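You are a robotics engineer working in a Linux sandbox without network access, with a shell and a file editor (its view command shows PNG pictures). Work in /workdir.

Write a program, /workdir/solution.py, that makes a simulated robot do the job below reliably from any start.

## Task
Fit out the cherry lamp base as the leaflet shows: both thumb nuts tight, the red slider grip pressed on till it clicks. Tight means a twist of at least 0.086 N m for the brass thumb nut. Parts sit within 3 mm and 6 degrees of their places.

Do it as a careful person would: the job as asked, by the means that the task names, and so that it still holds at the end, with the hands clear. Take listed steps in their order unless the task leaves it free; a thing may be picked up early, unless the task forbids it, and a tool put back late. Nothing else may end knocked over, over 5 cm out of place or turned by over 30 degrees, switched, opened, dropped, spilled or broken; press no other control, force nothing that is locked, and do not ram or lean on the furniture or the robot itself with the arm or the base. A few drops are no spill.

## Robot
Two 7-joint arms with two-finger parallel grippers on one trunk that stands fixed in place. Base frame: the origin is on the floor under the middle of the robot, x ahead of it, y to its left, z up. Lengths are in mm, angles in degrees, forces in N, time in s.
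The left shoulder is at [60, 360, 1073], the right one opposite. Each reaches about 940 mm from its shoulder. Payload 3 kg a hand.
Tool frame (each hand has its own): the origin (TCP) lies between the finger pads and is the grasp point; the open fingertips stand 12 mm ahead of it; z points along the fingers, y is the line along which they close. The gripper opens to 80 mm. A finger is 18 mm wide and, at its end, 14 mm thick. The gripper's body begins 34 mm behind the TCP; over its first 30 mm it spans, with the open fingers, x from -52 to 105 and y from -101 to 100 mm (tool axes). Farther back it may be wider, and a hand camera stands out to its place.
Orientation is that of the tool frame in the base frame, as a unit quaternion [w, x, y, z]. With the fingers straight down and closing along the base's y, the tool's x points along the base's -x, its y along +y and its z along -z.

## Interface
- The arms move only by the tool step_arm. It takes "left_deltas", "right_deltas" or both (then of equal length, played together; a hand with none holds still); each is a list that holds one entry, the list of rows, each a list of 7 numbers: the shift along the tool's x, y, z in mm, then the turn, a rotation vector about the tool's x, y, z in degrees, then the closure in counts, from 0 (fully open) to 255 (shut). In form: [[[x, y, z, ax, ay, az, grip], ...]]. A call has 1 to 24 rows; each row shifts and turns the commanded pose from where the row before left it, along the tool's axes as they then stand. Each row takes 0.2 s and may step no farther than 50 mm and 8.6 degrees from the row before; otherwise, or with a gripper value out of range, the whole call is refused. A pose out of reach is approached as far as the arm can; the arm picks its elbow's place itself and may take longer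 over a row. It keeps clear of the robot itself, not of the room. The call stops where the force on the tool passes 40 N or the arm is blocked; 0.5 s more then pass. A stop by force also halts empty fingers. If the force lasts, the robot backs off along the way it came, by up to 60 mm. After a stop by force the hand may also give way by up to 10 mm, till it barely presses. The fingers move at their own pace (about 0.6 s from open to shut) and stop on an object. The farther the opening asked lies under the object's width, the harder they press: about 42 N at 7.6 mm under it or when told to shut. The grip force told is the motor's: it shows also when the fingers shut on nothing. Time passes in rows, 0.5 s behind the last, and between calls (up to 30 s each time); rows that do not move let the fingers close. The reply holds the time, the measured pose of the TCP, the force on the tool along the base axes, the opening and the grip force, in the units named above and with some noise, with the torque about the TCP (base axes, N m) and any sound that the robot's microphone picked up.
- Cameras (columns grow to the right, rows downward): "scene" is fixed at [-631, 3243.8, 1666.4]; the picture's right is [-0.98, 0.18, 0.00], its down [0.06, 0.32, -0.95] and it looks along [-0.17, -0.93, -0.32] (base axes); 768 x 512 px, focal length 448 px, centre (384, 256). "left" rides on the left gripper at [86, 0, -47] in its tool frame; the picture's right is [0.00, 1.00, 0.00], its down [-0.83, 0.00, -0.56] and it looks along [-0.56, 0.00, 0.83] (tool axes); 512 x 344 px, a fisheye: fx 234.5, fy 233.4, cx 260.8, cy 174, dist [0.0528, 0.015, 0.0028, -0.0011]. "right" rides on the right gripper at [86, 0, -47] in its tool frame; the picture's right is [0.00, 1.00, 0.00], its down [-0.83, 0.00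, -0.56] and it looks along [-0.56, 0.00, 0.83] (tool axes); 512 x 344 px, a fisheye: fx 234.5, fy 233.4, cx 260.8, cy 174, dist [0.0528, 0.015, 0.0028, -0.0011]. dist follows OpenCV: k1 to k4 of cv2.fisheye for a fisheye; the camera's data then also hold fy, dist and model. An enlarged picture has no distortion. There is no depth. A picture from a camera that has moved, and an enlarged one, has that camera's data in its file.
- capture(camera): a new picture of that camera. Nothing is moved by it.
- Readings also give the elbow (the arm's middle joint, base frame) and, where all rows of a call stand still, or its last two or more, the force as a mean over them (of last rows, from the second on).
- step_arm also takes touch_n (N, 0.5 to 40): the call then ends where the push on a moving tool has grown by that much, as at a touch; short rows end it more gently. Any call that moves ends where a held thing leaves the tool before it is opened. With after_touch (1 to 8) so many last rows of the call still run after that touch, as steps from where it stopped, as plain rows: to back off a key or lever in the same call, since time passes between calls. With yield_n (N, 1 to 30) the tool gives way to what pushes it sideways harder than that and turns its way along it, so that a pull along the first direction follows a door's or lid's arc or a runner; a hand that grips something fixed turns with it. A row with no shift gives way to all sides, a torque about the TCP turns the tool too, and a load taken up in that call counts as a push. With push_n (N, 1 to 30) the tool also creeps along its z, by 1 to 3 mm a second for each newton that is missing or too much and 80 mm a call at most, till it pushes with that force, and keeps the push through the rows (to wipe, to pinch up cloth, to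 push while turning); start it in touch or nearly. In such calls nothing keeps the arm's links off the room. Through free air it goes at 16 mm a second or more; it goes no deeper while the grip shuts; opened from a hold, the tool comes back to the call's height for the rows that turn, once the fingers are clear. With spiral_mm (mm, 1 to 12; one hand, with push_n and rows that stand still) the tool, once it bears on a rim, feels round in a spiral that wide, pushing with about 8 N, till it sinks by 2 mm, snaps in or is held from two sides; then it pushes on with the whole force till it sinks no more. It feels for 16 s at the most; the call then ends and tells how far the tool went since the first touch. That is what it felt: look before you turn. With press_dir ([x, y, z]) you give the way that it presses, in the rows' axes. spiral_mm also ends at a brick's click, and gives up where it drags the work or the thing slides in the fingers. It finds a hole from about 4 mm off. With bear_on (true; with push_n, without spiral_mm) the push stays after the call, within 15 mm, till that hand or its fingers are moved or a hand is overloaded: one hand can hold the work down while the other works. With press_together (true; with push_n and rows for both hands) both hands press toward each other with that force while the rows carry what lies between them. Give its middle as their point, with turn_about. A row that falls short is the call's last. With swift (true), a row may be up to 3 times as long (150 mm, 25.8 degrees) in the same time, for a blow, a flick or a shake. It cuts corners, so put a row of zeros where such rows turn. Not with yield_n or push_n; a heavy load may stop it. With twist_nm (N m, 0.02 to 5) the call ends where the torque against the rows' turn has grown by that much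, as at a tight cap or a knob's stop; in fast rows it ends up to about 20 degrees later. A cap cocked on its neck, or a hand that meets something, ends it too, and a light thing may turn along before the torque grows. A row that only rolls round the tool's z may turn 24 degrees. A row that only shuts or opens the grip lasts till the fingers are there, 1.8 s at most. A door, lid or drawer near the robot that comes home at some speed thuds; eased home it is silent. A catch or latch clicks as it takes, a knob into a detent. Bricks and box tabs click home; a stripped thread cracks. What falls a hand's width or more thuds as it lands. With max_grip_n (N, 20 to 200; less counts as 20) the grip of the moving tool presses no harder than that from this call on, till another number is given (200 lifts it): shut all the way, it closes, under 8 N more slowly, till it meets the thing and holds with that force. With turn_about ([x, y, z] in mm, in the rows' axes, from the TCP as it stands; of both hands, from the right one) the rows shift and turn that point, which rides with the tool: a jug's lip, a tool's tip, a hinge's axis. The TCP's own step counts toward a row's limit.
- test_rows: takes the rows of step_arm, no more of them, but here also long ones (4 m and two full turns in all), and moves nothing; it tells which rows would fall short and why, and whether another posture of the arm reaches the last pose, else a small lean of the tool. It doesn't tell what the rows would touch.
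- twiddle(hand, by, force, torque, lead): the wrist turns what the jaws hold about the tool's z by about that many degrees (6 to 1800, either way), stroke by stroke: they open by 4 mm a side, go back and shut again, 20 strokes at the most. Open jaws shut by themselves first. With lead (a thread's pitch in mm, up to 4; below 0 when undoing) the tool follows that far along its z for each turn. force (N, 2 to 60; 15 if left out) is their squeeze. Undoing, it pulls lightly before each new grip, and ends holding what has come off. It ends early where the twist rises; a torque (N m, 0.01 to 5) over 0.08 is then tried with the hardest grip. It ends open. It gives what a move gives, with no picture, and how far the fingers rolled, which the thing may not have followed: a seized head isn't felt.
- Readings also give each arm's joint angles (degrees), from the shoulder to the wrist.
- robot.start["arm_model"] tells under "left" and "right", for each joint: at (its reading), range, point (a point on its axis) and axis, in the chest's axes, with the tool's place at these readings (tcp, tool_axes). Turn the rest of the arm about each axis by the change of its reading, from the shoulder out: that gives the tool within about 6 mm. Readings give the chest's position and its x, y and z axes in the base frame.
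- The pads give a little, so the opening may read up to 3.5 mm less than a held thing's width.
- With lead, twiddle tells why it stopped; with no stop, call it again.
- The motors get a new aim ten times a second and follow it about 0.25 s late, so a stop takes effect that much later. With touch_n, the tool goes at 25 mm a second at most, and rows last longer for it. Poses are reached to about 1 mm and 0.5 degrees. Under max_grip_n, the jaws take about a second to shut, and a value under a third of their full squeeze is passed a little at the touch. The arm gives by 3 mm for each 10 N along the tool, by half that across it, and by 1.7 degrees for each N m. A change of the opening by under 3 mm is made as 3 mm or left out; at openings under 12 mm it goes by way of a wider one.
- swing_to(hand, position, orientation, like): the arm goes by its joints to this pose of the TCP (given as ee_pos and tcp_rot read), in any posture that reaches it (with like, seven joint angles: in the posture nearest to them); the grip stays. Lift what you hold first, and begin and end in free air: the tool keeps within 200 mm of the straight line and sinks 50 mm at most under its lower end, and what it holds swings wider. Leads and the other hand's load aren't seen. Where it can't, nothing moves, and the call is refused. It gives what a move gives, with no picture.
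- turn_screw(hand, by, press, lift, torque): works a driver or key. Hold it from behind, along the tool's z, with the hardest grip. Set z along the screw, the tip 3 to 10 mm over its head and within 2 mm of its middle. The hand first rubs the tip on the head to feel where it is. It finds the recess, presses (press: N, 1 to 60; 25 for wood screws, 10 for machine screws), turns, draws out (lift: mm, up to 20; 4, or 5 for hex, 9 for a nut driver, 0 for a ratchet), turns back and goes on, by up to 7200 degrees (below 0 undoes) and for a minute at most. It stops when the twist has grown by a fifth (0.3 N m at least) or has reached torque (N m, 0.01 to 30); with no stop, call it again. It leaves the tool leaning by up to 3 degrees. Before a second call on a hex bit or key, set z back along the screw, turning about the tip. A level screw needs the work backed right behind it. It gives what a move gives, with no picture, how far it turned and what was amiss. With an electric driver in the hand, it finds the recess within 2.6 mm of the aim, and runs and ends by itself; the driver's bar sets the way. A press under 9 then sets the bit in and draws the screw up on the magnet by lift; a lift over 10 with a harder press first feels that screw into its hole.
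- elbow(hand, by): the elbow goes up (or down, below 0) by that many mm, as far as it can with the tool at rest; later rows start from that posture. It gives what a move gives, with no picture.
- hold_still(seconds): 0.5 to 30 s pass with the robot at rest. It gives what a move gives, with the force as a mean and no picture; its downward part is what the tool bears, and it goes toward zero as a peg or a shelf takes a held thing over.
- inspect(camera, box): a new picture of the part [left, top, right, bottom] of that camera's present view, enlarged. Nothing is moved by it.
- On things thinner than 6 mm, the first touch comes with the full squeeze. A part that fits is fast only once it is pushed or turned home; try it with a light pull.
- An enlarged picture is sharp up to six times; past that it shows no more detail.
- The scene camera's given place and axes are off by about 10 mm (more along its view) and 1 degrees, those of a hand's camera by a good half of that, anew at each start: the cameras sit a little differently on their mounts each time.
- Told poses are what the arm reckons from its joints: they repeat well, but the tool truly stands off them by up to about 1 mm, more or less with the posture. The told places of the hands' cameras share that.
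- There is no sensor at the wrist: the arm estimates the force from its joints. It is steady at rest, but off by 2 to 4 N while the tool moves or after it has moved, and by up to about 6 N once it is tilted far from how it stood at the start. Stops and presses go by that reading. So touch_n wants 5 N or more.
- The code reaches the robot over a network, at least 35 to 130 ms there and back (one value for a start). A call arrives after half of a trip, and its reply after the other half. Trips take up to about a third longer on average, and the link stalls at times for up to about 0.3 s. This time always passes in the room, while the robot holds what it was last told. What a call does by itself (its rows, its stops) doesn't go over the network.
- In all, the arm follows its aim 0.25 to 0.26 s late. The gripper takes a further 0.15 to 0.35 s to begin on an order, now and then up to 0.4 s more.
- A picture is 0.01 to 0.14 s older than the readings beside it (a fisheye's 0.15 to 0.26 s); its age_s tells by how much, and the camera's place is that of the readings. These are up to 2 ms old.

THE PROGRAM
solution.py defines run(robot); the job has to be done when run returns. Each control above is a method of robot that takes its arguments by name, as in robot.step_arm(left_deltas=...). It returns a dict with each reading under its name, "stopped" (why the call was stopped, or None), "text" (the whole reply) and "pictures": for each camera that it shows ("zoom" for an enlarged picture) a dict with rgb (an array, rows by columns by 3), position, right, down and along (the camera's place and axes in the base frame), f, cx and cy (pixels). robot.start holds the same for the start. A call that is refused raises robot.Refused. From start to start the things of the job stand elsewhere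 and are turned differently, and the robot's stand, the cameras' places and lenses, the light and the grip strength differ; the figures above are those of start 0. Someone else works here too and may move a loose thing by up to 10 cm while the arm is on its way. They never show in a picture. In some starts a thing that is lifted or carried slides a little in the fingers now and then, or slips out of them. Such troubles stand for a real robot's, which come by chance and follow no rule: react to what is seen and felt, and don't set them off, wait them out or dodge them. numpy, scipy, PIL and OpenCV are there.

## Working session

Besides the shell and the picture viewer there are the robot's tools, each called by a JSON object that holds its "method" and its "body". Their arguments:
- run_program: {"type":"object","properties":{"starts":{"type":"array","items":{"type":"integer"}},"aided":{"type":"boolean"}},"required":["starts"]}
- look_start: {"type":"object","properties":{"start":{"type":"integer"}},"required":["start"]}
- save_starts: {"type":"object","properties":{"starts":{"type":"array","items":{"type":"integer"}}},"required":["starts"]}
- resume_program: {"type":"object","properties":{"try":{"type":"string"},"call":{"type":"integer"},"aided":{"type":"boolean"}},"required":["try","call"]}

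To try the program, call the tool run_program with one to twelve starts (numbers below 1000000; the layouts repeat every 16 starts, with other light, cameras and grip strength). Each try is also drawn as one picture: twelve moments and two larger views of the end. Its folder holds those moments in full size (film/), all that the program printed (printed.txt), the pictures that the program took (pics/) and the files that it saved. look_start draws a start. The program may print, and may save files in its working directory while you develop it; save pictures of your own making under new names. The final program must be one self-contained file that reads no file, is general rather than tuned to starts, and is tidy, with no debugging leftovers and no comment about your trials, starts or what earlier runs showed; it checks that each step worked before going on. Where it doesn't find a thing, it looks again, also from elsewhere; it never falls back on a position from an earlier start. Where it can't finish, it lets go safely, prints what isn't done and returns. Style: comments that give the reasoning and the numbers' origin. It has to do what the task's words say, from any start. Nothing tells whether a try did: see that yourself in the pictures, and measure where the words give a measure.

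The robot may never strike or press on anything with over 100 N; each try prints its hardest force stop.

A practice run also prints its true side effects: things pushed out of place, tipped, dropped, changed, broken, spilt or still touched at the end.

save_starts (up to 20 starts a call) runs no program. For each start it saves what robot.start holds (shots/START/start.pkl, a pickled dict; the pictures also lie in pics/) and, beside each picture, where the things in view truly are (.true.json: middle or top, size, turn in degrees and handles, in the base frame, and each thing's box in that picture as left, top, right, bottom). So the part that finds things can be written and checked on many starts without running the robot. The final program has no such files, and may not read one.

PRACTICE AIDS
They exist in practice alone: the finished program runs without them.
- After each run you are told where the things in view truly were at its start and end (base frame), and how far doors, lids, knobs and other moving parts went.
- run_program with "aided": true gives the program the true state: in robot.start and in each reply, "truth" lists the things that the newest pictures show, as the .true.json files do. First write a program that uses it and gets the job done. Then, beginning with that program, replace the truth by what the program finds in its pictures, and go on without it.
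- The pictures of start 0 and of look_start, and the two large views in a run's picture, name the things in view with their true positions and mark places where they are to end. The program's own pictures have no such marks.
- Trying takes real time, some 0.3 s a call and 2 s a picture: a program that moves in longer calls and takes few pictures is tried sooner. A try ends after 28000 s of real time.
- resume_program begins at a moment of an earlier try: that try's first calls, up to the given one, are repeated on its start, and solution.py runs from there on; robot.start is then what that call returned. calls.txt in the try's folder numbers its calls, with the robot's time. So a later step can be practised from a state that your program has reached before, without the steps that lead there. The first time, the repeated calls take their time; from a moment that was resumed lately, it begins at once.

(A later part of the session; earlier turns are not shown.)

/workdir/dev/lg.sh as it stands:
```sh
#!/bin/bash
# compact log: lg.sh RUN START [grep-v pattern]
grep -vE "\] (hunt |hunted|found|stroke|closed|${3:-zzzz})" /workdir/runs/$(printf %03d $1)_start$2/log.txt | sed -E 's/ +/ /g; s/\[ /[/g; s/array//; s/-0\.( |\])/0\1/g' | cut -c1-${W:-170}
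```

```bash
cd /workdir/dev; cat p7_job.py
```

```text
# ------------------------------------------------------------------------------ handling

TOUCH = 8.0         # N; the arm's estimate of the force is off by up to 6
STEP = 1.5          # of a descent by feel
HELD_BACK = 1.5     # a free arm lands within 1 mm of its aim; held back this far, it presses with 4 N
# The fits have 0.8 to 1.2 mm of play, so these shifts in the hand's x and y cover 2 mm around the aim.
SEARCH = ((0, 0), (1, 0), (-1, 0), (0, 1), (0, -1), (2, 0), (-2, 0), (1.3, 1.3), (-1.3, -1.3), (1.3, -1.3), (-1.3, 1.3))
# Spreads of a held part's pose about the pads: x level and along them, y from pad to pad, z up.
JUST_GRIPPED = (0.4, 0.8, 0.4, 0.4, 0.6, 1.0)
SHIFTED = (4.0, 0.8, 0.4, 0.4, 0.6, 1.0)        # moved on the bench while the hand came down; needs clear proof
CARRIED = (0.25, 0.2, 3.0, 0.3, 4.0, 0.4)       # it can slide down or swing about the pads
SEEN = 0.32         # of a part's edges; in the right place they reach 0.4 to 0.8, elsewhere 0.25 at most
PITCH = 0.7         # of the studs' M4 thread; a nut runs down in six turns
TIGHTEN = 0.12      # N m; the task's 0.086 with room for the error of the wrist's estimate
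ATTEMPTS = 8        # for each part


class Job:
    """Fits the parts one after the other."""

    def __init__(self, link, parts):
        self.link, self.parts = link, parts
        self.arms = [Arm(link, name) for name in ("left", "right")]
        self.survey = Survey(self.arms, parts)
        self.room, self.base = self.survey.room, self.survey.base
        self.planner = Planner(self.survey)
        self.trying = []        # the poses of a hand that the present step counts on

    def fitted(self):
        return [part for part in self.parts if part.done]

    def off_seat(self, part, pose):
        """How far a pose is beside the seat and over it, and by how much it is turned from it."""
        off = inv(self.base.pose @ part.seat) @ pose
        turned = tilt_of(off) if part.round else min(norm(turn_vector(axes)) for axes in (off @ part.turns)[:, :3, :3])
        return norm(off[:2, 3]), off[2, 3], turned

    def in_place(self, part, pose):
        """The task allows 3 mm and 6 degrees; the rest is for the error of the measurement."""
        beside, over, turned = self.off_seat(part, pose)
        return np.hypot(beside, over) < 2.5 and turned < 4

    # Looking

    def sight(self, arm, part):
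        """Takes a close look at a part that lies free; says whether it is there."""
        view = arm.zoom_on(part.outline(12))
        pivot = frame(part.pose[:3, 3])
        seen = Pivoted(part.shape, pivot, inv(pivot) @ part.pose)
        support = Fit([view], [(seen, part.spread(LEVEL))], self.survey.bodies(part)).search()
        log('sight', part.name, round(support, 2), six(inv(pivot) @ seen.pose), view=view, bodies=[seen])
        found = Body(part.shape, seen.pose @ seen.inner)
        # A glare can take the colour from brass, so edges that leave no doubt are enough.
        if support < (SEEN if self.survey.coloured_like(part, found, [view]) else 0.55):
            return False
        part.pose = found.pose
        return True

    def look_at_load(self, arm, part, spread):
        """Measures how the part sits between the pads; says whether it was seen there.

        One picture tells little about depth, so the fit may only move the part as it can have moved.
        """
        if not arm.holding:
            raise Trouble(f"the {part.name} has slipped out of the fingers")
        view = arm.zoom_on(Body(part.shape, arm.pose @ arm.held).outline(6), most=344)
        pads = upright(view.tool @ frame((0, 0, 8)))
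        fits = []
        for allowed in [spread] + [SHIFTED] * (spread is JUST_GRIPPED):
            seen = Pivoted(part.shape, pads, inv(pads) @ view.tool @ arm.held)
            fits.append((Fit([view], [(seen, part.spread(allowed))]).search(), seen))
        support, seen = fits[0]
        if fits[-1][0] > support + 0.08 and norm((fits[-1][1].pose - pads)[:3, 3]) > 2.5:
            support, seen = fits[-1]
        log('load', part.name, round(support, 2), six(inv(pads) @ seen.pose), arm.opening, *(['WIDE' if seen is fits[1][1] else 'w', round(fits[1][0] - fits[0][0], 2), six(inv(pads) @ fits[1][1].pose)[0]] if len(fits) > 1 else []), view=view, bodies=[seen])
        if support > SEEN:
            arm.hold(part, inv(view.tool) @ seen.pose @ seen.inner)
        return support > SEEN

    def check_load(self, arm, part):
        if not self.look_at_load(arm, part, CARRIED):
            raise Trouble(f"the {part.name} does not sit in the fingers as it should")

    def look_at_base(self, arm, part):
        """Measures the base from over the seat, where the arm's own errors are those of the fitting."""
        view = arm.zoom_on(self.survey.base_middle(), most=300)
        screens = [*self.fitted(), Body(part.shape, self.base.pose @ part.seat if arm.held is None else arm.pose @ arm.held)]
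        seen = Body(self.base.shape, self.base.pose)
        support = Fit([view], [(seen, (1.5, 1.5, 0.05, 0.02, 0.02, 0.6))], screens).search()
        if support < 0.45:
            support = Fit([view], [(seen, (6, 6, 0.05, 0.02, 0.02, 3))], screens).search()
        log('base', round(support, 2), six(inv(self.base.pose) @ seen.pose), view=view, bodies=[seen], screens=screens + [seen])
        if support < SEEN:
            self.survey.stale = True
            raise Trouble("the lamp base is not where it was")
        self.survey.move_base(seen.pose)

    def look_at_stem(self, arm, part):
        """The slider's stem shares the module's play on the studs; returns where it is on the base."""
        stem = Body(stem_shape(), self.base.pose)
        view = arm.zoom_on(stem.outline(8))
        support = Fit([view], [(stem, (0.8, 0.8, 0.2, 0.02, 0.02, 0.3))], [Body(part.shape, arm.pose @ arm.held)]).search()
        log('stem', round(support, 2), six(inv(self.base.pose) @ stem.pose), view=view, bodies=[stem])
        return frame((inv(self.base.pose) @ stem.pose)[:3, 3] * (1, 1, 0) * (support > 0.4))

    def seated(self, arm, part):
        """Whether the pictures show the part in its seat; fitting it may have shifted the light base."""
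        self.look_at_base(arm, part)
        seen = Body(part.shape, self.base.pose @ part.seat)
        view = arm.zoom_on(seen.outline(8), most=344)
        others = [self.base, *self.fitted()]
        support = Fit([view], [(seen, part.spread((0.7, 0.7, 2, 1.5, 1.5, 1.5)))], others).search()
        log('check', part.name, round(support, 2), six(inv(self.base.pose @ part.seat) @ seen.pose), self.survey.coloured_like(part, seen, [view]), view=view, bodies=[seen], screens=others + [seen])
        return support > SEEN and self.in_place(part, seen.pose)

    # Moving

    def rise(self, arm, by=HOVER):
        """Draws the hand up, the first stretch with care: what it holds may be hooked on something."""
        start = arm.pose
        stopped = arm.line(backed(start, 14), 5, touch_n=1.5 * TOUCH) or arm.line(backed(start, by), 12)
        if stopped:
            self.let_go(arm)
            raise Trouble(f"the {arm.name} hand was stopped on its way up: {stopped}")

    def feel_down(self, arm, goal, mouth):
        """Lowers the hand to `goal`, the last stretch step by step; returns how far above it stuck.

        The told pose shows a touch far sooner than the estimated force. Above `mouth` the hand is
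        still free, and its aim is corrected by what it missed the last step by.
        """
        up = upright(goal)[:3, 2]

        def miss(height):
            return (arm.pose - backed(goal, height))[:3, 3]
        heights = np.arange(0, mouth + 2.5 * STEP, STEP)[::-1]
        if miss(heights[0]) @ up < 25 or not arm.line(backed(goal, heights[0] + 20), 12, touch_n=TOUCH):
            arm.line(backed(goal, heights[0] + STEP), 5, touch_n=TOUCH)
        bias, lags = np.zeros(3), []
        for height in heights:
            missed, free = miss(height + STEP), height + STEP > mouth
            lags.append(round(missed @ up, 1))
            if missed @ up - free * bias @ up > HELD_BACK * (1 + free) or (arm.held is not None and not arm.holding):
                break
            bias -= 0.5 * free * missed
            arm.line(frame(bias) @ backed(goal, height))
        log('down', miss(0).round(1), arm.reading('force'), *lags)
        return miss(0) @ up

    def let_go(self, arm):
        arm.open_to(jaws_for(arm.opening))
        arm.hold(None, None)

    def hover(self, arm, hand, width):
        """Brings an empty hand over a pose, open for a part of that width."""
        self.room.update(self.survey.bodies())
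        self.room.park(self.room.other(arm))
        arm.open_to(jaws_for(width))
        self.room.travel(arm, hand, HOVER)

    def approach(self, part):
        """Brings a hand over the part, wherever that lies by now. Returns the way planned for it."""
        for _ in range(4):
            self.survey.locate(part)
            way = self.planner.plan(part)
            if way is None:
                part.lose()
                raise Trouble(f"no hand has the room and the reach to take the {part.name}")
            part.pose = way.pose
            self.trying = [way.pose @ way.grasp.tool]
            self.hover(way.arm, way.pose @ way.grasp.tool, way.grasp.width)
            if not self.sight(way.arm, part):
                part.lose()
            elif norm((part.pose - way.pose)[:3, 3]) < 3:
                return way
        raise Trouble(f"the {part.name} is never where it was seen")

    def pick(self, part):
        way = self.approach(part)
        arm, grasp, pose = way.arm, way.grasp, part.pose
        part.pose, part.left_at = None, pose[:3, 3]
        short = self.feel_down(arm, pose @ grasp.tool, 0)
        if short > 2:
            raise Trouble(f"the fingers landed {short:.0f} mm too high at the {part.name}")
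        arm.open_to(0, max_grip_n=part.squeeze)
        log('closed', arm.opening, grasp.width, arm.reading('grasp_force'))
        if abs(arm.opening - grasp.width + 1) > 3:      # the pads give a little
            raise Trouble(f"the fingers closed to {arm.opening:.1f} mm on the {part.name}, not to {grasp.width}")
        held = inv(arm.pose) @ pose
        held[1, 3] -= apply(held, grasp.tool[:3, 3])[1]     # the closing fingers have centred it
        arm.gripped = arm.opening
        arm.hold(part, held)
        self.look_at_load(arm, part, JUST_GRIPPED)      # it may be hidden here; it is checked again later
        self.room.update(self.survey.bodies())
        self.rise(arm)
        return way

    def carry(self, arm, part, goal):
        """Brings the part in the hand over `goal`."""
        self.trying = [goal @ inv(arm.held)]
        self.room.travel(arm, goal @ inv(arm.held), HOVER)

    def put_down(self, arm, part, goal):
        short = self.feel_down(arm, raised(goal @ inv(arm.held), -0.3), 3)
        # Which way up a part has landed is checked by a new search, once it should be upright.
        sure = arm.holding and short < 2 and (tilt_of(goal) < 6 or quarters(goal))
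        part.pose = toppled(part, goal) if sure else None
        self.let_go(arm)
        self.rise(arm)

    def bring(self, part):
        """Gets the part over its seat. Returns the arm, and the pose on the base to lower it to."""
        for _ in range(6):
            way = self.pick(part)
            on_base = inv(self.base.pose) @ way.goal
            self.carry(way.arm, part, way.goal)
            self.check_load(way.arm, part)
            if way.final:
                self.look_at_base(way.arm, part)
                return way.arm, on_base
            self.put_down(way.arm, part, way.goal)
        raise Trouble(f"no grasp on the {part.name} leaves room at its seat")

    def insert(self, arm, part, on_base, taken):
        """Lowers the part till `taken` says that it has gone in, trying round about the aim."""
        for x, y in SEARCH:
            hand = self.base.pose @ on_base @ inv(arm.held)
            across = hand[:3, 1]
            if taken(frame(x * np.cross(across, (0, 0, 1)) + y * across) @ hand):
                return
            arm.line(raised(arm.pose, 6), 3)
            self.check_load(arm, part)      # the touch may have tipped it
        raise Trouble(f"the {part.name} does not go into its place")

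    # The three kinds of fitting

    def lay_in(self, arm, part, on_base):
        """A part that catches on anything does so 8 mm or more over its seat."""
        self.insert(arm, part, on_base, lambda hand: self.feel_down(arm, hand, part.mouth - part.drop) < 4)
        self.let_go(arm)

    def screw_on(self, arm, part, on_base):
        def caught(hand):
            """Turns the nut on the stud's tip. Once the thread has taken it, it resists a light pull."""
            self.feel_down(arm, raised(hand, -1.7), 1.7)        # the arm's give makes 4 N of the 1.7 mm
            end = arm.aim @ arm.held @ flat(0, 0, 0, -120) @ inv(arm.held)
            arm.line(end)
            touch = arm.pose
            arm.line(raised(touch, 3), 2)       # about 5 N; at 11 the base begins to tip
            lifted = (arm.pose - touch)[2, 3]
            log('pull', round(lifted, 1), arm.reading('force'))
            if lifted < 1.2:
                arm.line(raised(end, 1.7))
            return lifted < 1.2
        self.insert(arm, part, on_base, caught)
        arm.twiddle(90, 15)
        arm.hold(None, None)
        self.run_down(arm, part, part.mouth - PITCH / 2)

    def run_down(self, arm, part, over):
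        """Screws down a nut that stands `over` its seat between the open fingers, and tightens it."""
        # The tool's axis is the stud's, so that the strokes don't drag the base about, and
        # the fingertips are 4 mm up the nut, so that they will pass over the insert.
        seat = self.base.pose @ part.seat
        self.feel_down(arm, hand_down(seat[:3, 3] + (0, 0, over + 4 + 12), yaw_of(arm.aim @ hand_down((0, 0, 0)))), 0)
        due, stops = over / PITCH * 360, 0
        # The twist is a noisy estimate. Two stops count once the turns are made, four in a row before.
        while stops < (2 if due < 180 else 4):
            if due < -3 * 360:
                raise Trouble(f"the {part.name} turns on without getting tight")
            rolled, stopped = arm.twiddle(*((min(720, due - 120), 15) if due > 240 else (240, 40)))
            log('twiddle', rolled, stopped, (arm.pose - seat)[:3, 3].round(1), round(due - rolled))
            if stopped and "twist" not in stopped:
                raise Trouble(f"the {part.name} was lost while turning it: {stopped}")
            due -= max(rolled, 10)
            stops = stops + 1 if stopped else stops * (due < 180)
        self.survey.move_base(frame((arm.pose - seat)[:3, 3] * (1, 1, 0)) @ self.base.pose)     # it follows the fingers
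        # A last stroke with the hardest grip: the pads only slip at well over the twist asked for.
        arm.open_to(0, max_grip_n=part.squeeze)
        arm.rows([(0, 0, 0, 0, 0, 4)] * 8)
        log('stroke', arm.opening, arm.reading('grasp_force'))
        self.let_go(arm)

    def press(self, arm):
        """Pushes straight down till the click; push fits go home under 25 N or less."""
        start = arm.pose
        for depth in np.arange(2, 23, 2):       # the arm gives by 1 mm for each 1.7 N
            if self.link.clicked or arm.reading("force")[2] > 32 or arm.line(raised(start, -depth), 1):
                break
        log('press', depth, self.link.clicked, arm.reading('force'), (arm.pose - start)[:3, 3].round(1))
        arm.line(start, 5)

    def snap_on(self, arm, part, on_base):
        on_base = self.look_at_stem(arm, part) @ on_base
        self.link.clicked = False
        self.insert(arm, part, on_base, lambda hand: self.feel_down(arm, raised(hand, 1.5), part.mouth - 1.5) < 2)
        self.press(arm)
        self.let_go(arm)
        if not self.link.clicked:       # it has slid up between the pads
            self.rise(arm, 25)
            self.press_on_top(arm, part)

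    def press_on_top(self, arm, part):
        """Presses the grip home with the tips of the shut fingers, which stand over it."""
        arm.open_to(0)
        top = apply(self.base.pose @ part.seat, (0, 0, part.height + 12))
        self.feel_down(arm, hand_down(top, yaw_of(arm.aim @ hand_down((0, 0, 0)))), part.mouth)
        self.press(arm)
        if not self.link.clicked:
            raise Trouble(f"the {part.name} has not clicked")

    def go_on_with(self, part, over):
        """Finishes a nut or the grip that is found on its stud or stem already. Returns the arm."""
        way = self.planner.endings(part)[0]
        self.trying = [way.goal @ way.grasp.tool]
        self.hover(way.arm, way.goal @ way.grasp.tool, way.grasp.width)
        self.look_at_base(way.arm, part)
        part.pose = None
        if part.name == "thumb nut":
            self.run_down(way.arm, part, np.clip(over, 0, part.mouth))
        elif not self.link.clicked:
            self.press_on_top(way.arm, part)
        return way.arm

    def fit(self, part):
        self.survey.locate(part)
        finish = {"thumb nut": self.screw_on, "slider grip": self.snap_on}.get(part.name)
        beside, over, turned = self.off_seat(part, part.pose)
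        if not finish and self.in_place(part, part.pose):
            return
        if finish and beside < 4 and over < part.mouth + 1 and turned < 10:
            arm = self.go_on_with(part, over)
        else:
            arm, on_base = self.bring(part)
            (finish or self.lay_in)(arm, part, on_base)
        part.left_at = apply(self.base.pose, part.seat[:3, 3])
        self.rise(arm)
        if not self.seated(arm, part):
            raise Trouble(f"the {part.name} is not seen to sit in its place")

    def free_hands(self, part):
        """After a setback: sets down what a hand still holds, and lifts the hands clear."""
        for arm in self.arms:
            if arm.holding:
                if arm.pose[2, 3] < HIGH - 60:
                    self.rise(arm, 50)
                goal = self.planner.resting_place(arm, part)
                self.carry(arm, part, goal)
                self.put_down(arm, part, goal)
            elif arm.pose[2, 3] < HIGH - 60:
                self.let_go(arm)
                self.rise(arm)
            arm.hold(None, None)

    def work(self):
        """Returns at the first part that will not go on, since the later ones would cover its place."""
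        for part in [part for part in self.parts if not part.done]:
            self.link.clicked = False
            for attempts_left in range(ATTEMPTS, -1, -1):
                try:
                    self.free_hands(part)
                    if attempts_left:
                        self.fit(part)
                        part.pose, part.done = self.base.pose @ part.seat, True
                        checkpoint(self, part.name)
                        break
                except Trouble as trouble:
                    print(f"Setback: {trouble}.")
                    checkpoint(self, f'TROUBLE {trouble}')
                    self.planner.shunned += self.trying
                    self.trying = []
            if not part.done:
                return
            self.planner.shunned = []

    def leave(self):
        """Clears the hands from the work. A part for which no place was found is let go just over what is below."""
        for arm in self.arms:
            if arm.holding:
                arm.line(raised(arm.pose, BENCH_Z - arm.pose[2, 3]), 5, touch_n=TOUCH)
                self.let_go(arm)
                self.rise(arm)
        self.room.update(self.survey.bodies())
        for arm in self.arms:
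            self.room.park(arm)


def run(robot):
    parts = kit()
    try:
        job = Job(Link(robot), parts)
        job.work()
        job.leave()
    except Trouble as trouble:
        print(f"Stopped: {trouble}.")
    missing = [part.name for part in parts if not part.done]
    print(f"Not done: {', '.join(missing)}." if missing else "The lamp base is fitted out.")
```

```bash
cd /workdir/dev; W=200 ./lg.sh 40 57 | head -150 | tail -110; cat ../runs/040_start57/printed.txt
```

```text
[309 c259] down [0.2 0.3 0 ] [1.3, 0.2, 0.6] 0.1 0.4 0.6
[312 c262] load switch plate 0.65 [0.21 0.29 0.29 -0.05 -0.15 0.05] 61.6 w -0.01 0.41 #24
[320 c267] load switch plate 0.55 [-0.03 -0.06 -0.07 0.03 -0.01 -0.05] 61.6 #25
[320 c268] base 0.57 [0.19 0. -0.01 0 0 -0.04] #26
[329 c277] down [0.1 0.2 9.8] [-3.0, -0.4, 2.9] 0.3 -0.1 -0.3 -0.2 0.4 0.3 1.1 2.3
[332 c280] load switch plate 0.59 [-0.06 -0.07 0.15 0.01 -0.23 -0.02] 61.6 #27
[343 c293] down [-0.1 0.4 0.2] [0.1, 0.0, -0.5] -0.4 0.1 -0.1 0.4 -0.2 -0.0 0.2 0.1 -0.1 0.2 0.3 -0.0
[349 c298] base 0.56 [-0.36 0.02 -0.01 0 0. -0.08] #28
[349 c299] check switch plate 0.63 [1.06 -0.05 0.06 -0.71 -0.18 0.02] True #29
[349 c299] checkpoint switch plate
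[349 c299] plan thumb nut right merit 14.4 w 15.8 cost 0.0 at [0. 0. 13.] leans 0 0 yaws 0 61 clear [12. 12.] elbow [0. 0.] to seat
[356 c303] sight thumb nut 0.7 [0.16 0.33 0.03 0. 0 0. ] #30
[362 c308] down [0 0.3 0.1] [0.3, -1.3, 0.5] 0.5 0.1 0.1
[365 c311] load thumb nut 0.85 [0.21 0.15 0.26 -0.01 0.02 0. ] 14.8 w 0.02 0.61 #31
[371 c316] load thumb nut 0.86 [0.02 -0.01 -0.02 0. 0.27 0 ] 14.8 #32
[371 c317] base 0.61 [0.52 -0.38 0. 0 0. -0.04] #33
[379 c323] down [0.1 0.1 2. ] [-0.3, -1.7, 3.3] 0.8 -0.2 0.3 0.5
[385 c325] pull 0.1 [3.7, -0.9, -5.4]
[402 c331] down [-0.2 0.9 0.1] [0.1, 0.9, -0.9] -0.1 0.4 -0.5
[451 c332] twiddle 720.0 None [-0.5 0.2 17.8] 1260
[501 c333] twiddle 720.0 None [-0.3 -0.3 15.6] 540
[570 c334] STOP: twiddle the grip shut on nothing
[570 c334] twiddle 370.0 the grip shut on nothing [-1.2 -0.6 15. ] 170
[570 c334] checkpoint TROUBLE the thumb nut was lost while turning it: the grip shut on nothing
[595 c351] result thumb nut 60 0.55 [785.25 -129.04 794.47 0. 0. -88.81] 0
[595 c351] plan thumb nut right merit 14.2 w 15.8 cost 0.0 at [0. 0. 13.] leans 0 0 yaws -14 31 clear [12. 12.] elbow [0. 0.] to seat
[633 c356] sight thumb nut 0.65 [-0.22 -0.41 0.01 0 0. 0. ] #38
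[639 c361] down [-0.5 0.1 0.9] [-0.2, -0.1, 2.4] 0.4 0.2 -0.6
[641 c364] load thumb nut 0.79 [0.02 0.16 0. 0. 0.06 0. ] 15.2 w -0.0 0.1 #39
[643 c365] STOP: step_arm stopped in row 3 (right hand): the force on the tool changed by as much as was asked; the 
[646 c366] checkpoint TROUBLE the right hand was stopped on its way up: stopped in row 3 (right hand): the force on the tool changed by as much as was asked; the commanded pose now lies on the row's l
[668 c382] result thumb nut 40 0.47 [783.78 -128.14 794.49 0. 0. -88.81] 0
[668 c382] plan thumb nut right merit 14.2 w 15.8 cost 0.0 at [0. 0. 13.] leans 0 0 yaws -44 31 clear [12. 12.] elbow [0. 0.] to seat
[707 c389] sight thumb nut 0.72 [-0.3 -0.11 0.01 0 0. 0 ] #44
[713 c394] down [0.1 -0.1 1.1] [-1.2, 0.2, -2.1] 0.0 -0.5 0.2
[716 c397] load thumb nut 0.78 [0.14 0.12 0.15 -0.01 0.06 0 ] 14.8 w 0.01 0.44 #45
[717 c398] STOP: step_arm stopped in row 4 (right hand): the force on the tool changed by as much as was asked; the 
[719 c399] checkpoint TROUBLE the right hand was stopped on its way up: stopped in row 4 (right hand): the force on the tool changed by as much as was asked; the commanded pose now lies on the row's l
[740 c415] result thumb nut 43 0.5 [782.67 -128.55 794.56 0. 0. -88.81] 0
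[740 c415] plan thumb nut right merit 14.1 w 15.8 cost 0.0 at [0. 0. 13.] leans 0 0 yaws -74 31 clear [12. 12.] elbow [0. 0.] to seat
[779 c422] sight thumb nut 0.7 [-0.15 0.32 -0.01 0. 0 0 ] #50
[786 c427] down [0.6 0.9 0.5] [-1.9, -0.6, 0.0] 0.1 -0.4 0.2
[788 c430] load thumb nut 0.79 [0.11 0.04 0.07 -0.01 0.03 0. ] 14.8 w 0.01 0.33 #51
[794 c433] STOP: swing_to stopped (right hand): the held thing left the tool; the commanded pose is now the measured
[794 c433] checkpoint TROUBLE the right arm was stopped on its way: stopped (right hand): the held thing left the tool; the commanded pose is now the measured one
[813 c446] result thumb nut 51 0.59 [723.74 -143.27 794.6 0. 0. -88.81] 0
[813 c446] plan thumb nut right merit 11.1 w 15.8 cost 2.0 at [0. 0. 16.] leans 0 0 yaws 1 1 clear [8. 12.] elbow [0. 0.] to seat
[851 c451] sight thumb nut 0.71 [-0.11 -0.16 0.01 0 0. 0. ] #56
[857 c456] down [-0.6 0.7 -0.2] [0.2, -1.0, -0.6] 0.3 0.7 -0.3
[860 c459] load thumb nut 0.78 [0.06 0.12 0.06 -0.01 0.03 0. ] 15.2 w 0.01 0.17 #57
[861 c460] STOP: step_arm stopped in row 3 (right hand): the force on the tool changed by as much as was asked; the 
[862 c461] checkpoint TROUBLE the right hand was stopped on its way up: stopped in row 3 (right hand): the force on the tool changed by as much as was asked; the commanded pose now lies on the row's l
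[885 c477] result thumb nut 0
[1023 c575] result thumb nut 48 0.57 [892.06 -231.97 740.3 0. 0. -74.67] 0
[1023 c575] checkpoint TROUBLE no hand has the room and the reach to take the thumb nut
[1076 c590] result thumb nut 48 0.57 [722.64 -142.05 794.84 0. 0. -74.67] 0
[1113 c595] base 0.67 [-0.31 0.36 0 0 0 -0.12] #66
[1120 c600] down [-0.1 0.1 0.3] [-0.7, 0.6, -0.2] 0.3 0.2 0.3
[1146 c601] twiddle 227.0 the twist at the wrist rose to the torque asked for [0.4 -0.6 16.2] 283
[1176 c602] twiddle 61.0 the twist at the wrist rose to the torque asked for [-0.5 -0.9 17. ] 222
[1188 c603] twiddle 1.0 the twist at the wrist rose to the torque asked for [-0.8 -0.7 17. ] 221
[1200 c604] twiddle 1.0 the twist at the wrist rose to the torque asked for [-0.8 -0.7 17. ] 211
[1210 c611] base 0.7 [-0.11 0.44 0 0 0 0.16] #67
[1210 c612] check thumb nut 0.73 [0.07 0.1 0.92 0.1 0.12 0. ] True #68
[1210 c612] checkpoint thumb nut
[1293 c694] checkpoint TROUBLE no hand has the room and the reach to take the thumb nut
[1388 c778] checkpoint TROUBLE no hand has the room and the reach to take the thumb nut
[1481 c862] checkpoint TROUBLE no hand has the room and the reach to take the thumb nut
[1602 c960] result thumb nut 29 0.42 [543.28 -490.91 747.53 -0.1 -71.87 -0.13] 72
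[1655 c975] result thumb nut 0
[1706 c990] result thumb nut 0
[1765 c1007] result thumb nut 0
[1816 c1021] result thumb nut 0
[1867 c1036] result thumb nut 0
[1919 c1051] result thumb nut 0
[1977 c1068] result thumb nut 0
[1977 c1068] plan thumb nut right merit -10.3 w 10.7 cost 5.518033988749895 at [13. -8. 5.] leans 39 10 yaws 96 30 clear [5. 12.] elbow [0. 0.] to (([582., -307.]), 90)
[2018 c1074] sight thumb nut 0.63 [-8. 1.12 0.03 0. 0. 0. ] #73
[2018 c1074] plan thumb nut right merit -10.3 w 10.7 cost 5.518033988749895 at [13. -8. 5.] leans 39 10 yaws 96 30 clear [5. 12.] elbow [0. 0.] to (([582., -307.]), 90)
[2034 c1078] sight thumb nut 0.48 [-0.66 -2.23 -0.01 0. 0 0. ] #74
[2040 c1083] down [0.2 0.1 0 ] [-4.0, 0.9, -0.1] -0.1 -0.1 -0.3
[2042 c1084] checkpoint TROUBLE the fingers closed to 0.0 mm on the thumb nut, not to 10.7
[2063 c1098] result thumb nut 0
[2190 c1194] result thumb nut 31 0.44 [542. -491.61 747.54 -0.59 -72.25 -0.8 ] 72
[2242 c1209] result thumb nut 0
[2294 c1224] result thumb nut 0
[2345 c1239] result thumb nut 0
[2396 c1254] result thumb nut 0
[2448 c1269] result thumb nut 0
[2504 c1286] result thumb nut 0
[2556 c1301] result thumb nut 0
[2556 c1301] plan thumb nut right merit -13.5 w 10.7 cost 5.518033988749895 at [-11. 12. 5.] leans 37 35 yaws 94 15 clear [5. 5.] elbow [0. -25.] to (([582., -307.]), 90)
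[2597 c1307] sight thumb nut 0.66 [-7.04 1.42 0.03 0. 0. 0. ] #79
[2597 c1307] plan thumb nut right merit -12.1 w 10.7 cost 5.518033988749895 at [13. -8. 5.] leans 39 10 yaws 95 30 clear [5. 12.] elbow [0. 0.] to (([582., -307.]), 90)
[2614 c1311] sight thumb nut 0.48 [-0.03 -0.41 0 0. 0 0. ] #80
[2620 c1316] down [0.4 0.6 0.1] [-2.2, 1.0, -0.8] -0.1 0.0 0.2
[2621 c1317] checkpoint TROUBLE the fingers closed to 0.0 mm on the thumb nut, not to 10.7
[2643 c1331] result thumb nut 15 0.42 [498.47 -421.12 747.2 -96.52 -0.92 -150.84] 65
[2768 c1427] result thumb nut 28 0.43 [658.96 -498.9 747.31 52.35 -52.11 78.81] 67
[2819 c1442] result thumb nut 0
[2872 c1457] result thumb nut 0
[2923 c1472] result thumb nut 0
[2976 c1487] result thumb nut 0
[3028 c1502] result thumb nut 0
[3087 c1519] result thumb nut 0
[3139 c1534] result thumb nut 0
[3139 c1534] plan thumb nut right merit -2.4 w 15.8 cost 0.7000000000000001 at [-8. 0. 3.] leans 13 10 yaws -90 -15 clear [3. 12.] elbow [-25. 0.] to (([582., -307.]), 90)
[3180 c1540] sight thumb nut 0.23 [-0.96 5.88 -0.05 0 0 0 ] #87
[3190 c1548] result thumb nut 15 0.42 [523.24 -535.12 747.86 -1.14 -83.77 -1.27] 84
[3319 c1644] result thumb nut 30 0.43 [541.9 -491.72 747.55 -1.07 -72.47 -1.46] 72
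Setback: the thumb nut was lost while turning it: the grip shut on nothing.
Setback: the right hand was stopped on its way up: stopped in row 3 (right hand): the force on the tool changed by as much as was asked; the commanded pose now lies on the row's line, as far along as the tool got.
Setback: the right hand was stopped on its way up: stopped in row 4 (right hand): the force on the tool changed by as much as was asked; the commanded pose now lies on the row's line, as far along as the tool got.
Setback: the right arm was stopped on its way: stopped (right hand): the held thing left the tool; the commanded pose is now the measured one.
Setback: the right hand was stopped on its way up: stopped in row 3 (right hand): the force on the tool changed by as much as was asked; the commanded pose now lies on the row's line, as far along as the tool got.
Setback: no hand has the room and the reach to take the thumb nut.
Setback: no hand has the room and the reach to take the thumb nut.
Setback: no hand has the room and the reach to take the thumb nut.
Setback: no hand has the room and the reach to take the thumb nut.
Setback: the fingers closed to 0.0 mm on the thumb nut, not to 10.7.
Setback: the fingers closed to 0.0 mm on the thumb nut, not to 10.7.
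Setback: the fingers closed to 0.0 mm on the thumb nut, not to 10.7.
Setback: the thumb nut is never where it was seen.
Setback: the fingers closed to 0.0 mm on the thumb nut, not to 10.7.
Not done: thumb nut, slider grip, pierced dome.
```

```bash
cd /workdir/dev; cat p5_survey.py
```

```text
# ------------------------------------------------------------------------------ the kit

HOVER = 65.0        # this far over a grasp, the part lies in the middle of the camera's picture
FOUND = 0.47        # of a fallen part's edges; chance reaches about 0.43, the part itself 0.5 to 0.8
LEVEL = (3, 3, 0.3, 0.05, 0.05, 3)      # spread of a pose that is known to stand level


def plain(red, blue):
    return abs(red) < 0.2 and abs(blue) < 0.25


LEANS = np.unique(np.outer((-1, 1), (0, 5, 8, 10, 12, 14, 17, 20, 24, 28, 33, 40, 47, 52, 57, 62, 70, 80, 90, 110, 132, 140, 147, 180)))
# The tool's pose in the part's frame, the part's width there, and whether it will do for fitting the part.
Grasp = namedtuple("Grasp", "tool width cost fits")


def pinch(axes, width, length, bounds, tip, spare=False):
    """The grasps on two opposite faces, `width` apart, `length` long and between the heights `bounds`.

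    The faces stand upright across y of `axes`, a frame on the part, and the camera looks along its x.
    The fingertips come down to the height `tip`; from the side or from below, as on a fallen part, the
    pads aim at the faces' middle. Grasps higher up or off the middle hold less well. On a narrow part the
    hand may be rolled a little, which lifts one end of its wide body. Such grasps, and a `spare` pinch,
    only serve to bring the part to where it can be taken better.
    """
    slides = [0, 2.5, 5] + [0.3 * length] * (length > 25) + [0.5 * length] * (length > 20)
    options = {(side * slide, 0) for slide in slides for side in (-1, 1)} | ({(0, 5), (0, -5)} if width < 20 else set())
    grasps = []
    for (slide, roll), lean in product(sorted(options), LEANS):
        face = np.stack(np.meshgrid(np.unique((slide + np.arange(-12, 13)).clip(-length / 2, length / 2)),
                                    0, np.arange(*bounds, 0.5)), -1)[0]
        if abs(lean) < 50:
            height, lifts = tip + 4 * np.cos(np.radians(lean)) + 8 * np.sin(np.radians(abs(lean))), (0, 2.5, 5, 8)
        else:
            height, lifts = np.mean(bounds), (-7, -3.5, 0, 3.5, 7)
        for lift in lifts:
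            tool = nudge((slide, 0, height + lift, roll, 0, 0)) @ hand_down((0, 0, 0), 0, lean) @ frame((0, 0, -8))
            x, _, z = np.moveaxis(apply(inv(tool), face), -1, 0)
            if ((abs(x) <= 7) & (z > -6) & (z < 11)).sum(1).max() >= 6:     # 3 mm of the face bear on the pads
                cost = 0.5 * np.sqrt(abs(slide)) + 0.5 * abs(roll) + (0.8 if abs(lean) < 50 else 0.2) * abs(lift)
                fits = not (spare or slide or roll or lift > 2.5 or abs(lean) > 20)
                grasps.append(Grasp(axes @ tool, width, cost + 3 * spare, fits))
    return grasps


class Part(Body):
    """A part of the kit.

    `seat` is its place in the lamp base's frame. From `mouth` over that on it can catch on something,
    and the hand brings it to `drop` over it. Turns by `step` about its upright axis leave it as it was.
    `colour` judges log(red / green) and log(blue / green), the mat being grey.
    """

    def __init__(self, name, shape, grasps, seat, mouth, drop=0.0, step=180, colour=plain, rest=0.0, squeeze=30):
        super().__init__(shape)
        self.name, self.grasps, self.seat, self.mouth, self.drop = name, grasps, frame(seat), mouth, drop
        self.colour, self.rest, self.squeeze = colour, rest, squeeze
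        self.round = step < 180
        self.turns = np.array([flat(0, 0, 0, yaw) for yaw in range(0, 360, step)])
        self.height = shape.tops()[:, 2].max()
        self.size = np.r_[np.ptp(shape.tops()[:, :2], axis=0), self.height]
        self.done = False
        self.left_at = None     # where a hand last had it or touched it
        self.misses = []        # places where a closer look did not find it

    def spread(self, spread):
        return np.array(spread, float) * (1, 1, 1, 1, 1, 1e-3 if self.round else 1)

    def lose(self):
        self.misses.append(self.pose[:3, 3])
        self.pose = None

    def missed(self, pose):
        return sum(norm(place - pose[:3, 3]) < 10 for place in self.misses)

    def settled(self, pose, yaw):
        """A pose found in the pictures, freed of what can only be the fit's error. Round parts face `yaw`."""
        middle = frame((0, 0, self.height / 2))
        if self.name == "thumb nut" and tilt_of(pose) > 90:     # its two ends are alike
            pose = pose @ middle @ frame(axes=turn((180, 0, 0))) @ inv(middle)
        if np.radians(tilt_of(pose)) * abs(self.shape.tops()[:, :2]).max() < 1.5:
            pose = flat(*(pose @ middle)[:3, 3], yaw if self.round else yaw_of(pose)) @ inv(middle)
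        elif self.round:        # turned so that its y axis, along which the fingers close, is level
            pose = pose @ flat(0, 0, 0, np.degrees(np.arctan2(pose[2, 1], pose[2, 0])))
        gap = Body(self.shape, pose).outline(0)[:, 2].min() - BENCH_Z
        return raised(pose, -gap) if gap < 3 else pose


def kit():
    """The parts in the leaflet's order. The thin-walled ones are held more gently."""
    along, across = np.eye(4), flat(0, 0, 0, 90)

    def block(length, width, bounds, tip):
        return pinch(along, width, length, bounds, tip) + pinch(across, length, width, bounds, tip)

    def fallen(length, width, height):
        """By top and bottom, for a small part that has fallen on its side."""
        return pinch(frame((0, 0, height / 2), turn((90, 0, 0))), height, length,
                     (-width / 2, width / 2), 1.5 - width / 2, spare=True)

    def nut(side):
        """A nut is screwed on about the tool's axis, so the hand must stand upright on it."""
        grasps = [grasp._replace(fits=grasp.fits and tilt_of(grasp.tool) > 179)
                  for grasp in pinch(along, 15.8, 0, (0, 10.7), 1.2) + fallen(10, 15.8, 10.7)]
        return Part("thumb nut", nut_shape(), grasps, (side * STUD_X, 0, 7.8), 4.2, drop=4.2, step=15, squeeze=44,
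                    colour=lambda red, blue: blue < -0.08 and red - blue > 0.12 and red < 0.45)
    return [
        # The liner sinks deeper than the fingers may go: it is let go with the tips 1.7 mm over the base.
        Part("pocket liner", liner_shape(), block(67.0, 42.6, (0, 26.5), 18.0), (0, 0, -30), 30, drop=13.7,
             colour=lambda red, blue: blue - red > 0.22),
        Part("dimmer module", module_shape(),
             block(56.0, 24.1, (21.8, 30.8), 23.5) + pinch(along, 32.2, 56.2, (0, 19.5), 10, spare=True),
             (0, 0, -21.8), 20),
        Part("dimmer insert", insert_shape(), block(66.8, 34.4, (0, 9.9), 2.0), (0, 0, 0.5), 10),
        # The plate is taken by its top step, as its full width leaves the open jaws no play,
        # or at the end of the arm's reach by the bar beside its window.
        Part("switch plate", plate_shape(),
             pinch(along, 61.5, 100, (2, 7.5), 2.7)
             + [grasp for x in (-44.5, 44.5) for grasp in pinch(flat(x, 0, 0, 90), 20.5, 18, (2, 7.5), 2.7, spare=True)],
             (0, 0, 0), 13, rest=PLATE_REST),
        nut(-1), nut(1),
        Part("slider grip", grip_shape(), block(11.9, 26.7, (0, 12.7), 2.5) + fallen(11.9, 26.7, 12.7), (0, 0, 11), 6,
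             squeeze=44, colour=lambda red, blue: red > 0.2 and blue > -0.2),
        Part("pierced dome", dome_shape(), pinch(along, 47.2, 0, (0, 22.5), 8.0), (0, POST_Y, 0), 10, step=15)]


def jaws_for(width):
    """The opening with which the fingers come down round a part."""
    return width + 8


# ------------------------------------------------------------------------------ finding things

def borne(body, ground):
    """Whether the body's middle lies over the points at which it meets the ground, give or take 3 mm."""
    points = body.outline(0)
    feet = points[points[:, 2] - ground(points) < 3.5, :2].astype(np.float32)
    return len(feet) > 0 and cv2.pointPolygonTest(cv2.convexHull(feet), tuple(points.mean(0)[:2]), True) > -3


class Survey:
    """Finds the bench, the lamp base and the parts, and keeps the room's map up to date."""

    def __init__(self, arms, parts):
        self.arms, self.parts = arms, parts
        self.base = Body(base_shape())
        self.fixtures = []
        self.white = {}
        self.stale = True       # whether the bench has to be looked over anew
        for arm in arms:
            Fit([], [], camera=(4, 4, 4, 0.6, 0.6, 0.6), finger_views=[arm.first_view]).search()
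            arm.finger_view = arm.zoom((100, 124, 420, 344))
        self.room = Room(arms, self.find_bench())

    def find_bench(self):
        views = [arm.first_view for arm in self.arms]
        for roll in (30, -60, 0):
            plan = Plan(flat(0, 0, BENCH_Z), (250, 1250), (-850, 850), 4.0)
            score, pose = plan.matches(views, bench_shape(), 0, np.arange(-70, 71), 1)[0]
            if score > 0.38:
                bench = Body(bench_shape(), pose)
                Fit(views, [(bench, (6, 6, 0.1, 0.01, 0.01, 1))]).refine()
                return bench
            for arm in self.arms:       # turning on the spot is all that is safe while the wall is unknown
                arm.line(arm.aim @ flat(0, 0, 0, roll))
                views.append(arm.capture())
        raise Trouble("the bench with the grey mat is not to be seen")

    def bodies(self, but=None):
        return [body for body in [self.base, *self.fixtures, *self.parts] if body.pose is not None and body is not but]

    def scan(self, from_behind):
        """Pictures all along the bench, 80 mm apart: a wide and an enlarged one from each place."""
        bench = self.room.bench.pose
        heading, lean, xs = (180, -15, range(110, -61, -20)) if from_behind else (0, 0, range(-65, -166, -20))
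        stations = {arm: [] for arm in self.arms}
        for y in range(-170, 471, 80):
            poses = [bench @ hand_down((x, y, 285), heading, lean) for x in xs]
            arm = min(self.arms, key=lambda arm: norm(arm.chain.shoulder - poses[0][:3, 3]))
            stations[arm] += [pose for pose, ok in zip(poses, self.room.reaches(arm, poses)) if ok][:1]
        wide, close = [], []
        for arm in self.arms[::-1]:
            if stations[arm]:
                self.room.park(self.room.other(arm))
                arm.open_to(80)
            for pose in stations[arm]:
                self.room.travel(arm, pose)
                wide.append(arm.capture())
                close.append(arm.zoom((131, 0, 381, 250)))      # all that the fingers leave free
        return wide, close

    def sweep(self):
        """Looks the bench over from the front, and from behind if something is still missing."""
        loose = [part for part in self.parts if not part.done]
        for part in loose:
            part.pose = None
        for from_behind in (False, True):
            wide, close = self.scan(from_behind)
            if not self.find_base(close):
                continue
            first = not self.white
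            if first:
                self.calibrate(close)
            if first or not from_behind:
                self.room.learn([stereo(a, b) for a, b in zip(wide, wide[1:]) if a.arm is b.arm])
            if first:
                self.room.forget(self.base)
                self.room.update([self.base])
                self.calibrate(close + self.circle_base())
            self.find_parts(close, [part for part in loose if part.pose is None])
            for body in self.bodies():
                self.room.forget(body)
            self.room.update(self.bodies())
            if all(part.pose is not None for part in loose):
                break
        if self.base.pose is None:
            raise Trouble("the lamp base is not to be seen")
        self.stale = False

    def base_middle(self):
        """Points around the pocket and the post."""
        return apply(self.base.pose, [(x, y, 0) for x in (-70, 70) for y in (-55, 85)])

    def circle_base(self):
        """Close pictures of the base from opposite sides, in which a camera's errors show reversed."""
        arm = min(self.arms, key=lambda arm: norm(arm.chain.shoulder - self.base.pose[:3, 3]))
        self.room.park(self.room.other(arm))
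        views = []
        for heading in yaw_of(self.room.bench.pose) + np.array([0, -45, 45, -90, 90]):
            poses = [hand_down(self.base.pose[:3, 3] + (0, 0, height), heading + yaw)
                     for height, yaw in ((140, 0), (80, -90), (80, 90))]
            if self.room.reaches(arm, poses).all():
                for pose in poses:
                    self.room.travel(arm, pose)
                    views.append(arm.zoom_on(self.base_middle(), most=300))
                break
        return views

    def move_base(self, pose):
        """What is fitted already goes with the base."""
        for part in self.parts:
            if part.done:
                part.pose = pose @ inv(self.base.pose) @ part.pose
        self.base.pose = pose

    def find_base(self, views):
        shape = base_shape()
        for part in self.parts:
            if part.done:
                shape.add(part.shape, part.seat[:3, 3])
        # Front and back differ only by the post, so a base that is known is not taken to have turned round.
        yaws = np.arange(-180, 180, 2) if self.base.pose is None else (
            yaw_of(inv(self.room.bench.pose) @ self.base.pose) + np.arange(-60, 61, 2))
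        plan = Plan(self.room.bench.pose, (-230, 260), (-340, 340), 2.0)
        score, pose = plan.matches(views, shape, BASE_HEIGHT, yaws, 1)[0]
        if score > 0.27:
            base = Body(shape, pose)
            Fit(views, [(base, LEVEL)]).refine()
            if self.base.pose is None or norm(apply(inv(self.base.pose) @ base.pose, (60, 0, 0)) - (60, 0, 0)) > 4:
                self.move_base(base.pose)
        return self.base.pose is not None

    def calibrate(self, views):
        """The cameras sit a little differently each time: the base and the fingers tell how."""
        spread = np.array([3, 3, 0.6, 0.05, 0.05, 1])
        mat = apply(self.room.bench.pose, [(x, y, 0) for x in range(-150, 150, 15) for y in range(-280, 281, 15)])
        for arm in sorted(self.arms, key=lambda arm: norm(arm.chain.shoulder - self.base.pose[:3, 3])):
            mine = [view for view in views if view.arm is arm] or [arm.first_view]
            Fit(mine, [(self.base, spread)], camera=(2, 2, 2, 0.6, 0.6, 0.6), finger_views=[arm.finger_view]).refine(20)
            spread = spread / 10        # the nearer arm has settled where the base is
            grey = np.concatenate([view.colours(mat, [self.base]) for view in mine + [arm.first_view]])
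            self.white[arm] = np.median(grey[grey.mean(1) >= np.median(grey.mean(1))], axis=0)
        Fit(views, [(self.room.bench, (6, 6, 0.1, 0.01, 0.01, 1))]).refine(12)

    def coloured_like(self, part, body, views):
        """Whether the body has the part's colour in most pictures, or in the one that shows it best lit."""
        points = body.tops(3)
        seen = [np.median(colours, axis=0) - self.white[view.arm] for view in views
                for colours in [view.colours(points, [self.base])] if len(colours) > len(points) / 3]
        votes = [part.colour(red - green, blue - green) for red, green, blue in sorted(seen, key=np.mean)]
        return len(votes) > 0 and (votes[-1] or np.mean(votes) > 0.5)

    def find_parts(self, views, parts):
        """Larger parts first, since the small ones' outlines also fit details of the large."""
        plan = Plan(self.room.bench.pose, (-230, 260), (-340, 480), 1.5)
        for part in sorted(parts, key=lambda part: -part.size.max()):
            taken = np.any([self.room.footprint(body, 2) for body in self.bodies() if body not in self.fixtures], axis=0)
            yaws = [0] if part.round else np.arange(0, 180, 110 / part.size[0] + 1)
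            found = []
            for rest in {0.0, part.rest}:
                for score, pose in plan.matches(views, part.shape, rest, yaws, 10, [self.base]):
                    body = Body(part.shape, pose)
                    under = self.room.footprint(body, 0)
                    if score < 0.2 or taken[under].mean() > 0.2 or np.percentile(self.room.clutter[under], 80) > part.height + rest + 22:
                        continue
                    score += Fit(views, [(body, part.spread(LEVEL))], self.bodies()).refine(4)
                    score -= 0.15 * part.missed(body.pose)
                    if score > 0.62 and self.coloured_like(part, body, views):
                        found.append((score, body.pose))
            log('found', part.name, *[f'{s:.2f}@{p[:3, 3].round(1)}' for s, p in sorted(found, key=lambda f: -f[0])[:2]])
            if found:
                part.pose = max(found, key=lambda find: find[0])[1]
                if part.pose[2, 3] > BENCH_Z + 6 and not self.fixtures:
                    block = Shape()
                    block.solid((-55, -32, -PLATE_REST), (55, 32, 0))
                    self.fixtures.append(Body(block, part.pose))

    def look_round(self, place):
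        """Pictures of a place from up to four sides, from a height at which the hand clears the post."""
        arm = min(self.arms, key=lambda arm: norm(arm.chain.shoulder - place))
        out = place - arm.chain.shoulder
        stations = {}
        for heading in (0, -80, 80, 180, -40, 40):
            over = flat(*place[:2], HIGH, np.degrees(np.arctan2(out[1], out[0])) + heading)
            poses = [over @ hand_down((-back, 0, 0), 0, lean) for back, lean in ((15, 0), (-15, -12), (50, 0), (100, 18))]
            good = self.room.reaches(arm, poses) & (self.room.clearance(poses, 80) >= MARGINS[-1])
            if good.any() and len(stations) < 4:
                stations[heading] = poses[good.argmax()]
        views = []
        for heading in sorted(stations):
            self.room.park(self.room.other(arm))
            self.room.travel(arm, stations[heading])
            if arm.closure:
                arm.open_to(80)
            views.append(arm.zoom((121, 0, 391, 270)))
        return views

    def hunt(self, part, place):
        """Looks for a part that may have fallen over, within 115 mm of a place.

        Returns how well the pictures bear out the likeliest pose, and that pose.
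        """
        known = self.bodies(part)
        self.room.update(known)
        views = self.look_round(place)
        if len(views) < 2:
            return 0, None
        steps = np.arange(-100, 101, 4.0)
        places = np.array([(x, y, 0) for x in steps for y in steps if np.hypot(x, y) < 115]) + place * (1, 1, 0)
        ground = self.room.ground(known)
        hunt = Hunt(views, part.shape, known)

        def judge(pose):
            body = Body(part.shape, pose)
            fit = Fit(views, [(body, (3, 3, 3, 8, 8, 8))], known)
            # The edges of the bench and the leaflet fit some pose too, but hardly one that a part could keep.
            support = fit.refine(8) - 0.1 * part.missed(body.pose) - 0.1 * (not borne(body, ground))
            sound = (support > 0.4 and fit.evidence[0] > 6 * len(views) and self.coloured_like(part, body, views)
                     and not self.room.boards[self.room.cells(body.outline(0).mean(0))[0]])
            log('hunt', part.name, round(support, 2), round(fit.evidence[0]), six(body.pose), round(tilt_of(body.pose)), borne(body, ground), sound)
            return sound * fit.evidence[0], support, body.pose
        # The part may also have fallen into its seat, where its edges run along those of the base.
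        poses = hunt.search(places, ground) + [self.base.pose @ part.seat]
        evidence, support, pose = max(map(judge, poses), key=lambda find: find[0])
        if evidence == 0:
            log('result', part.name, 0)
            return 0, None
        # Most parts have the same outline in several positions: their smaller features decide.
        pose = part.settled(max(map(judge, hunt.turned_over(pose)), key=lambda find: find[0])[2], yaw_of(self.base.pose))
        log('result', part.name, round(evidence), round(support, 2), six(pose), round(tilt_of(pose)))
        for view in views: log('hunted', part.name, view=view, bodies=[Body(part.shape, pose)], screens=self.bodies() + [Body(part.shape, pose)])
        return support, pose

    def locate(self, part):
        """Looks where the part was left, then over the whole bench, and then closely, piece by piece."""
        if part.pose is not None and not self.stale:
            return
        finds = [self.hunt(part, part.left_at) if part.left_at is not None and not self.stale else (0, None)]
        if finds[0][0] < FOUND:
            self.sweep()
            if part.pose is not None and part.left_at is None:
                return
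            places = list(apply(self.room.bench.pose, list(product((-105, 85), (-210, -30, 150, 330), (0,)))))
            if part.left_at is not None:    # it may have fallen over, and a sweep does not tell which side is up
                places.sort(key=lambda place: norm(place - part.left_at))
                places = ([] if part.pose is None else [part.pose[:3, 3]]) + places
            while places and finds[-1][0] < FOUND:
                finds.append(self.hunt(part, places.pop(0)))
        support, part.pose = max(finds, key=lambda find: find[0])
        if part.pose is None:
            raise Trouble(f"the {part.name} is not to be seen")
        if support >= FOUND:
            self.room.forget(part)
```

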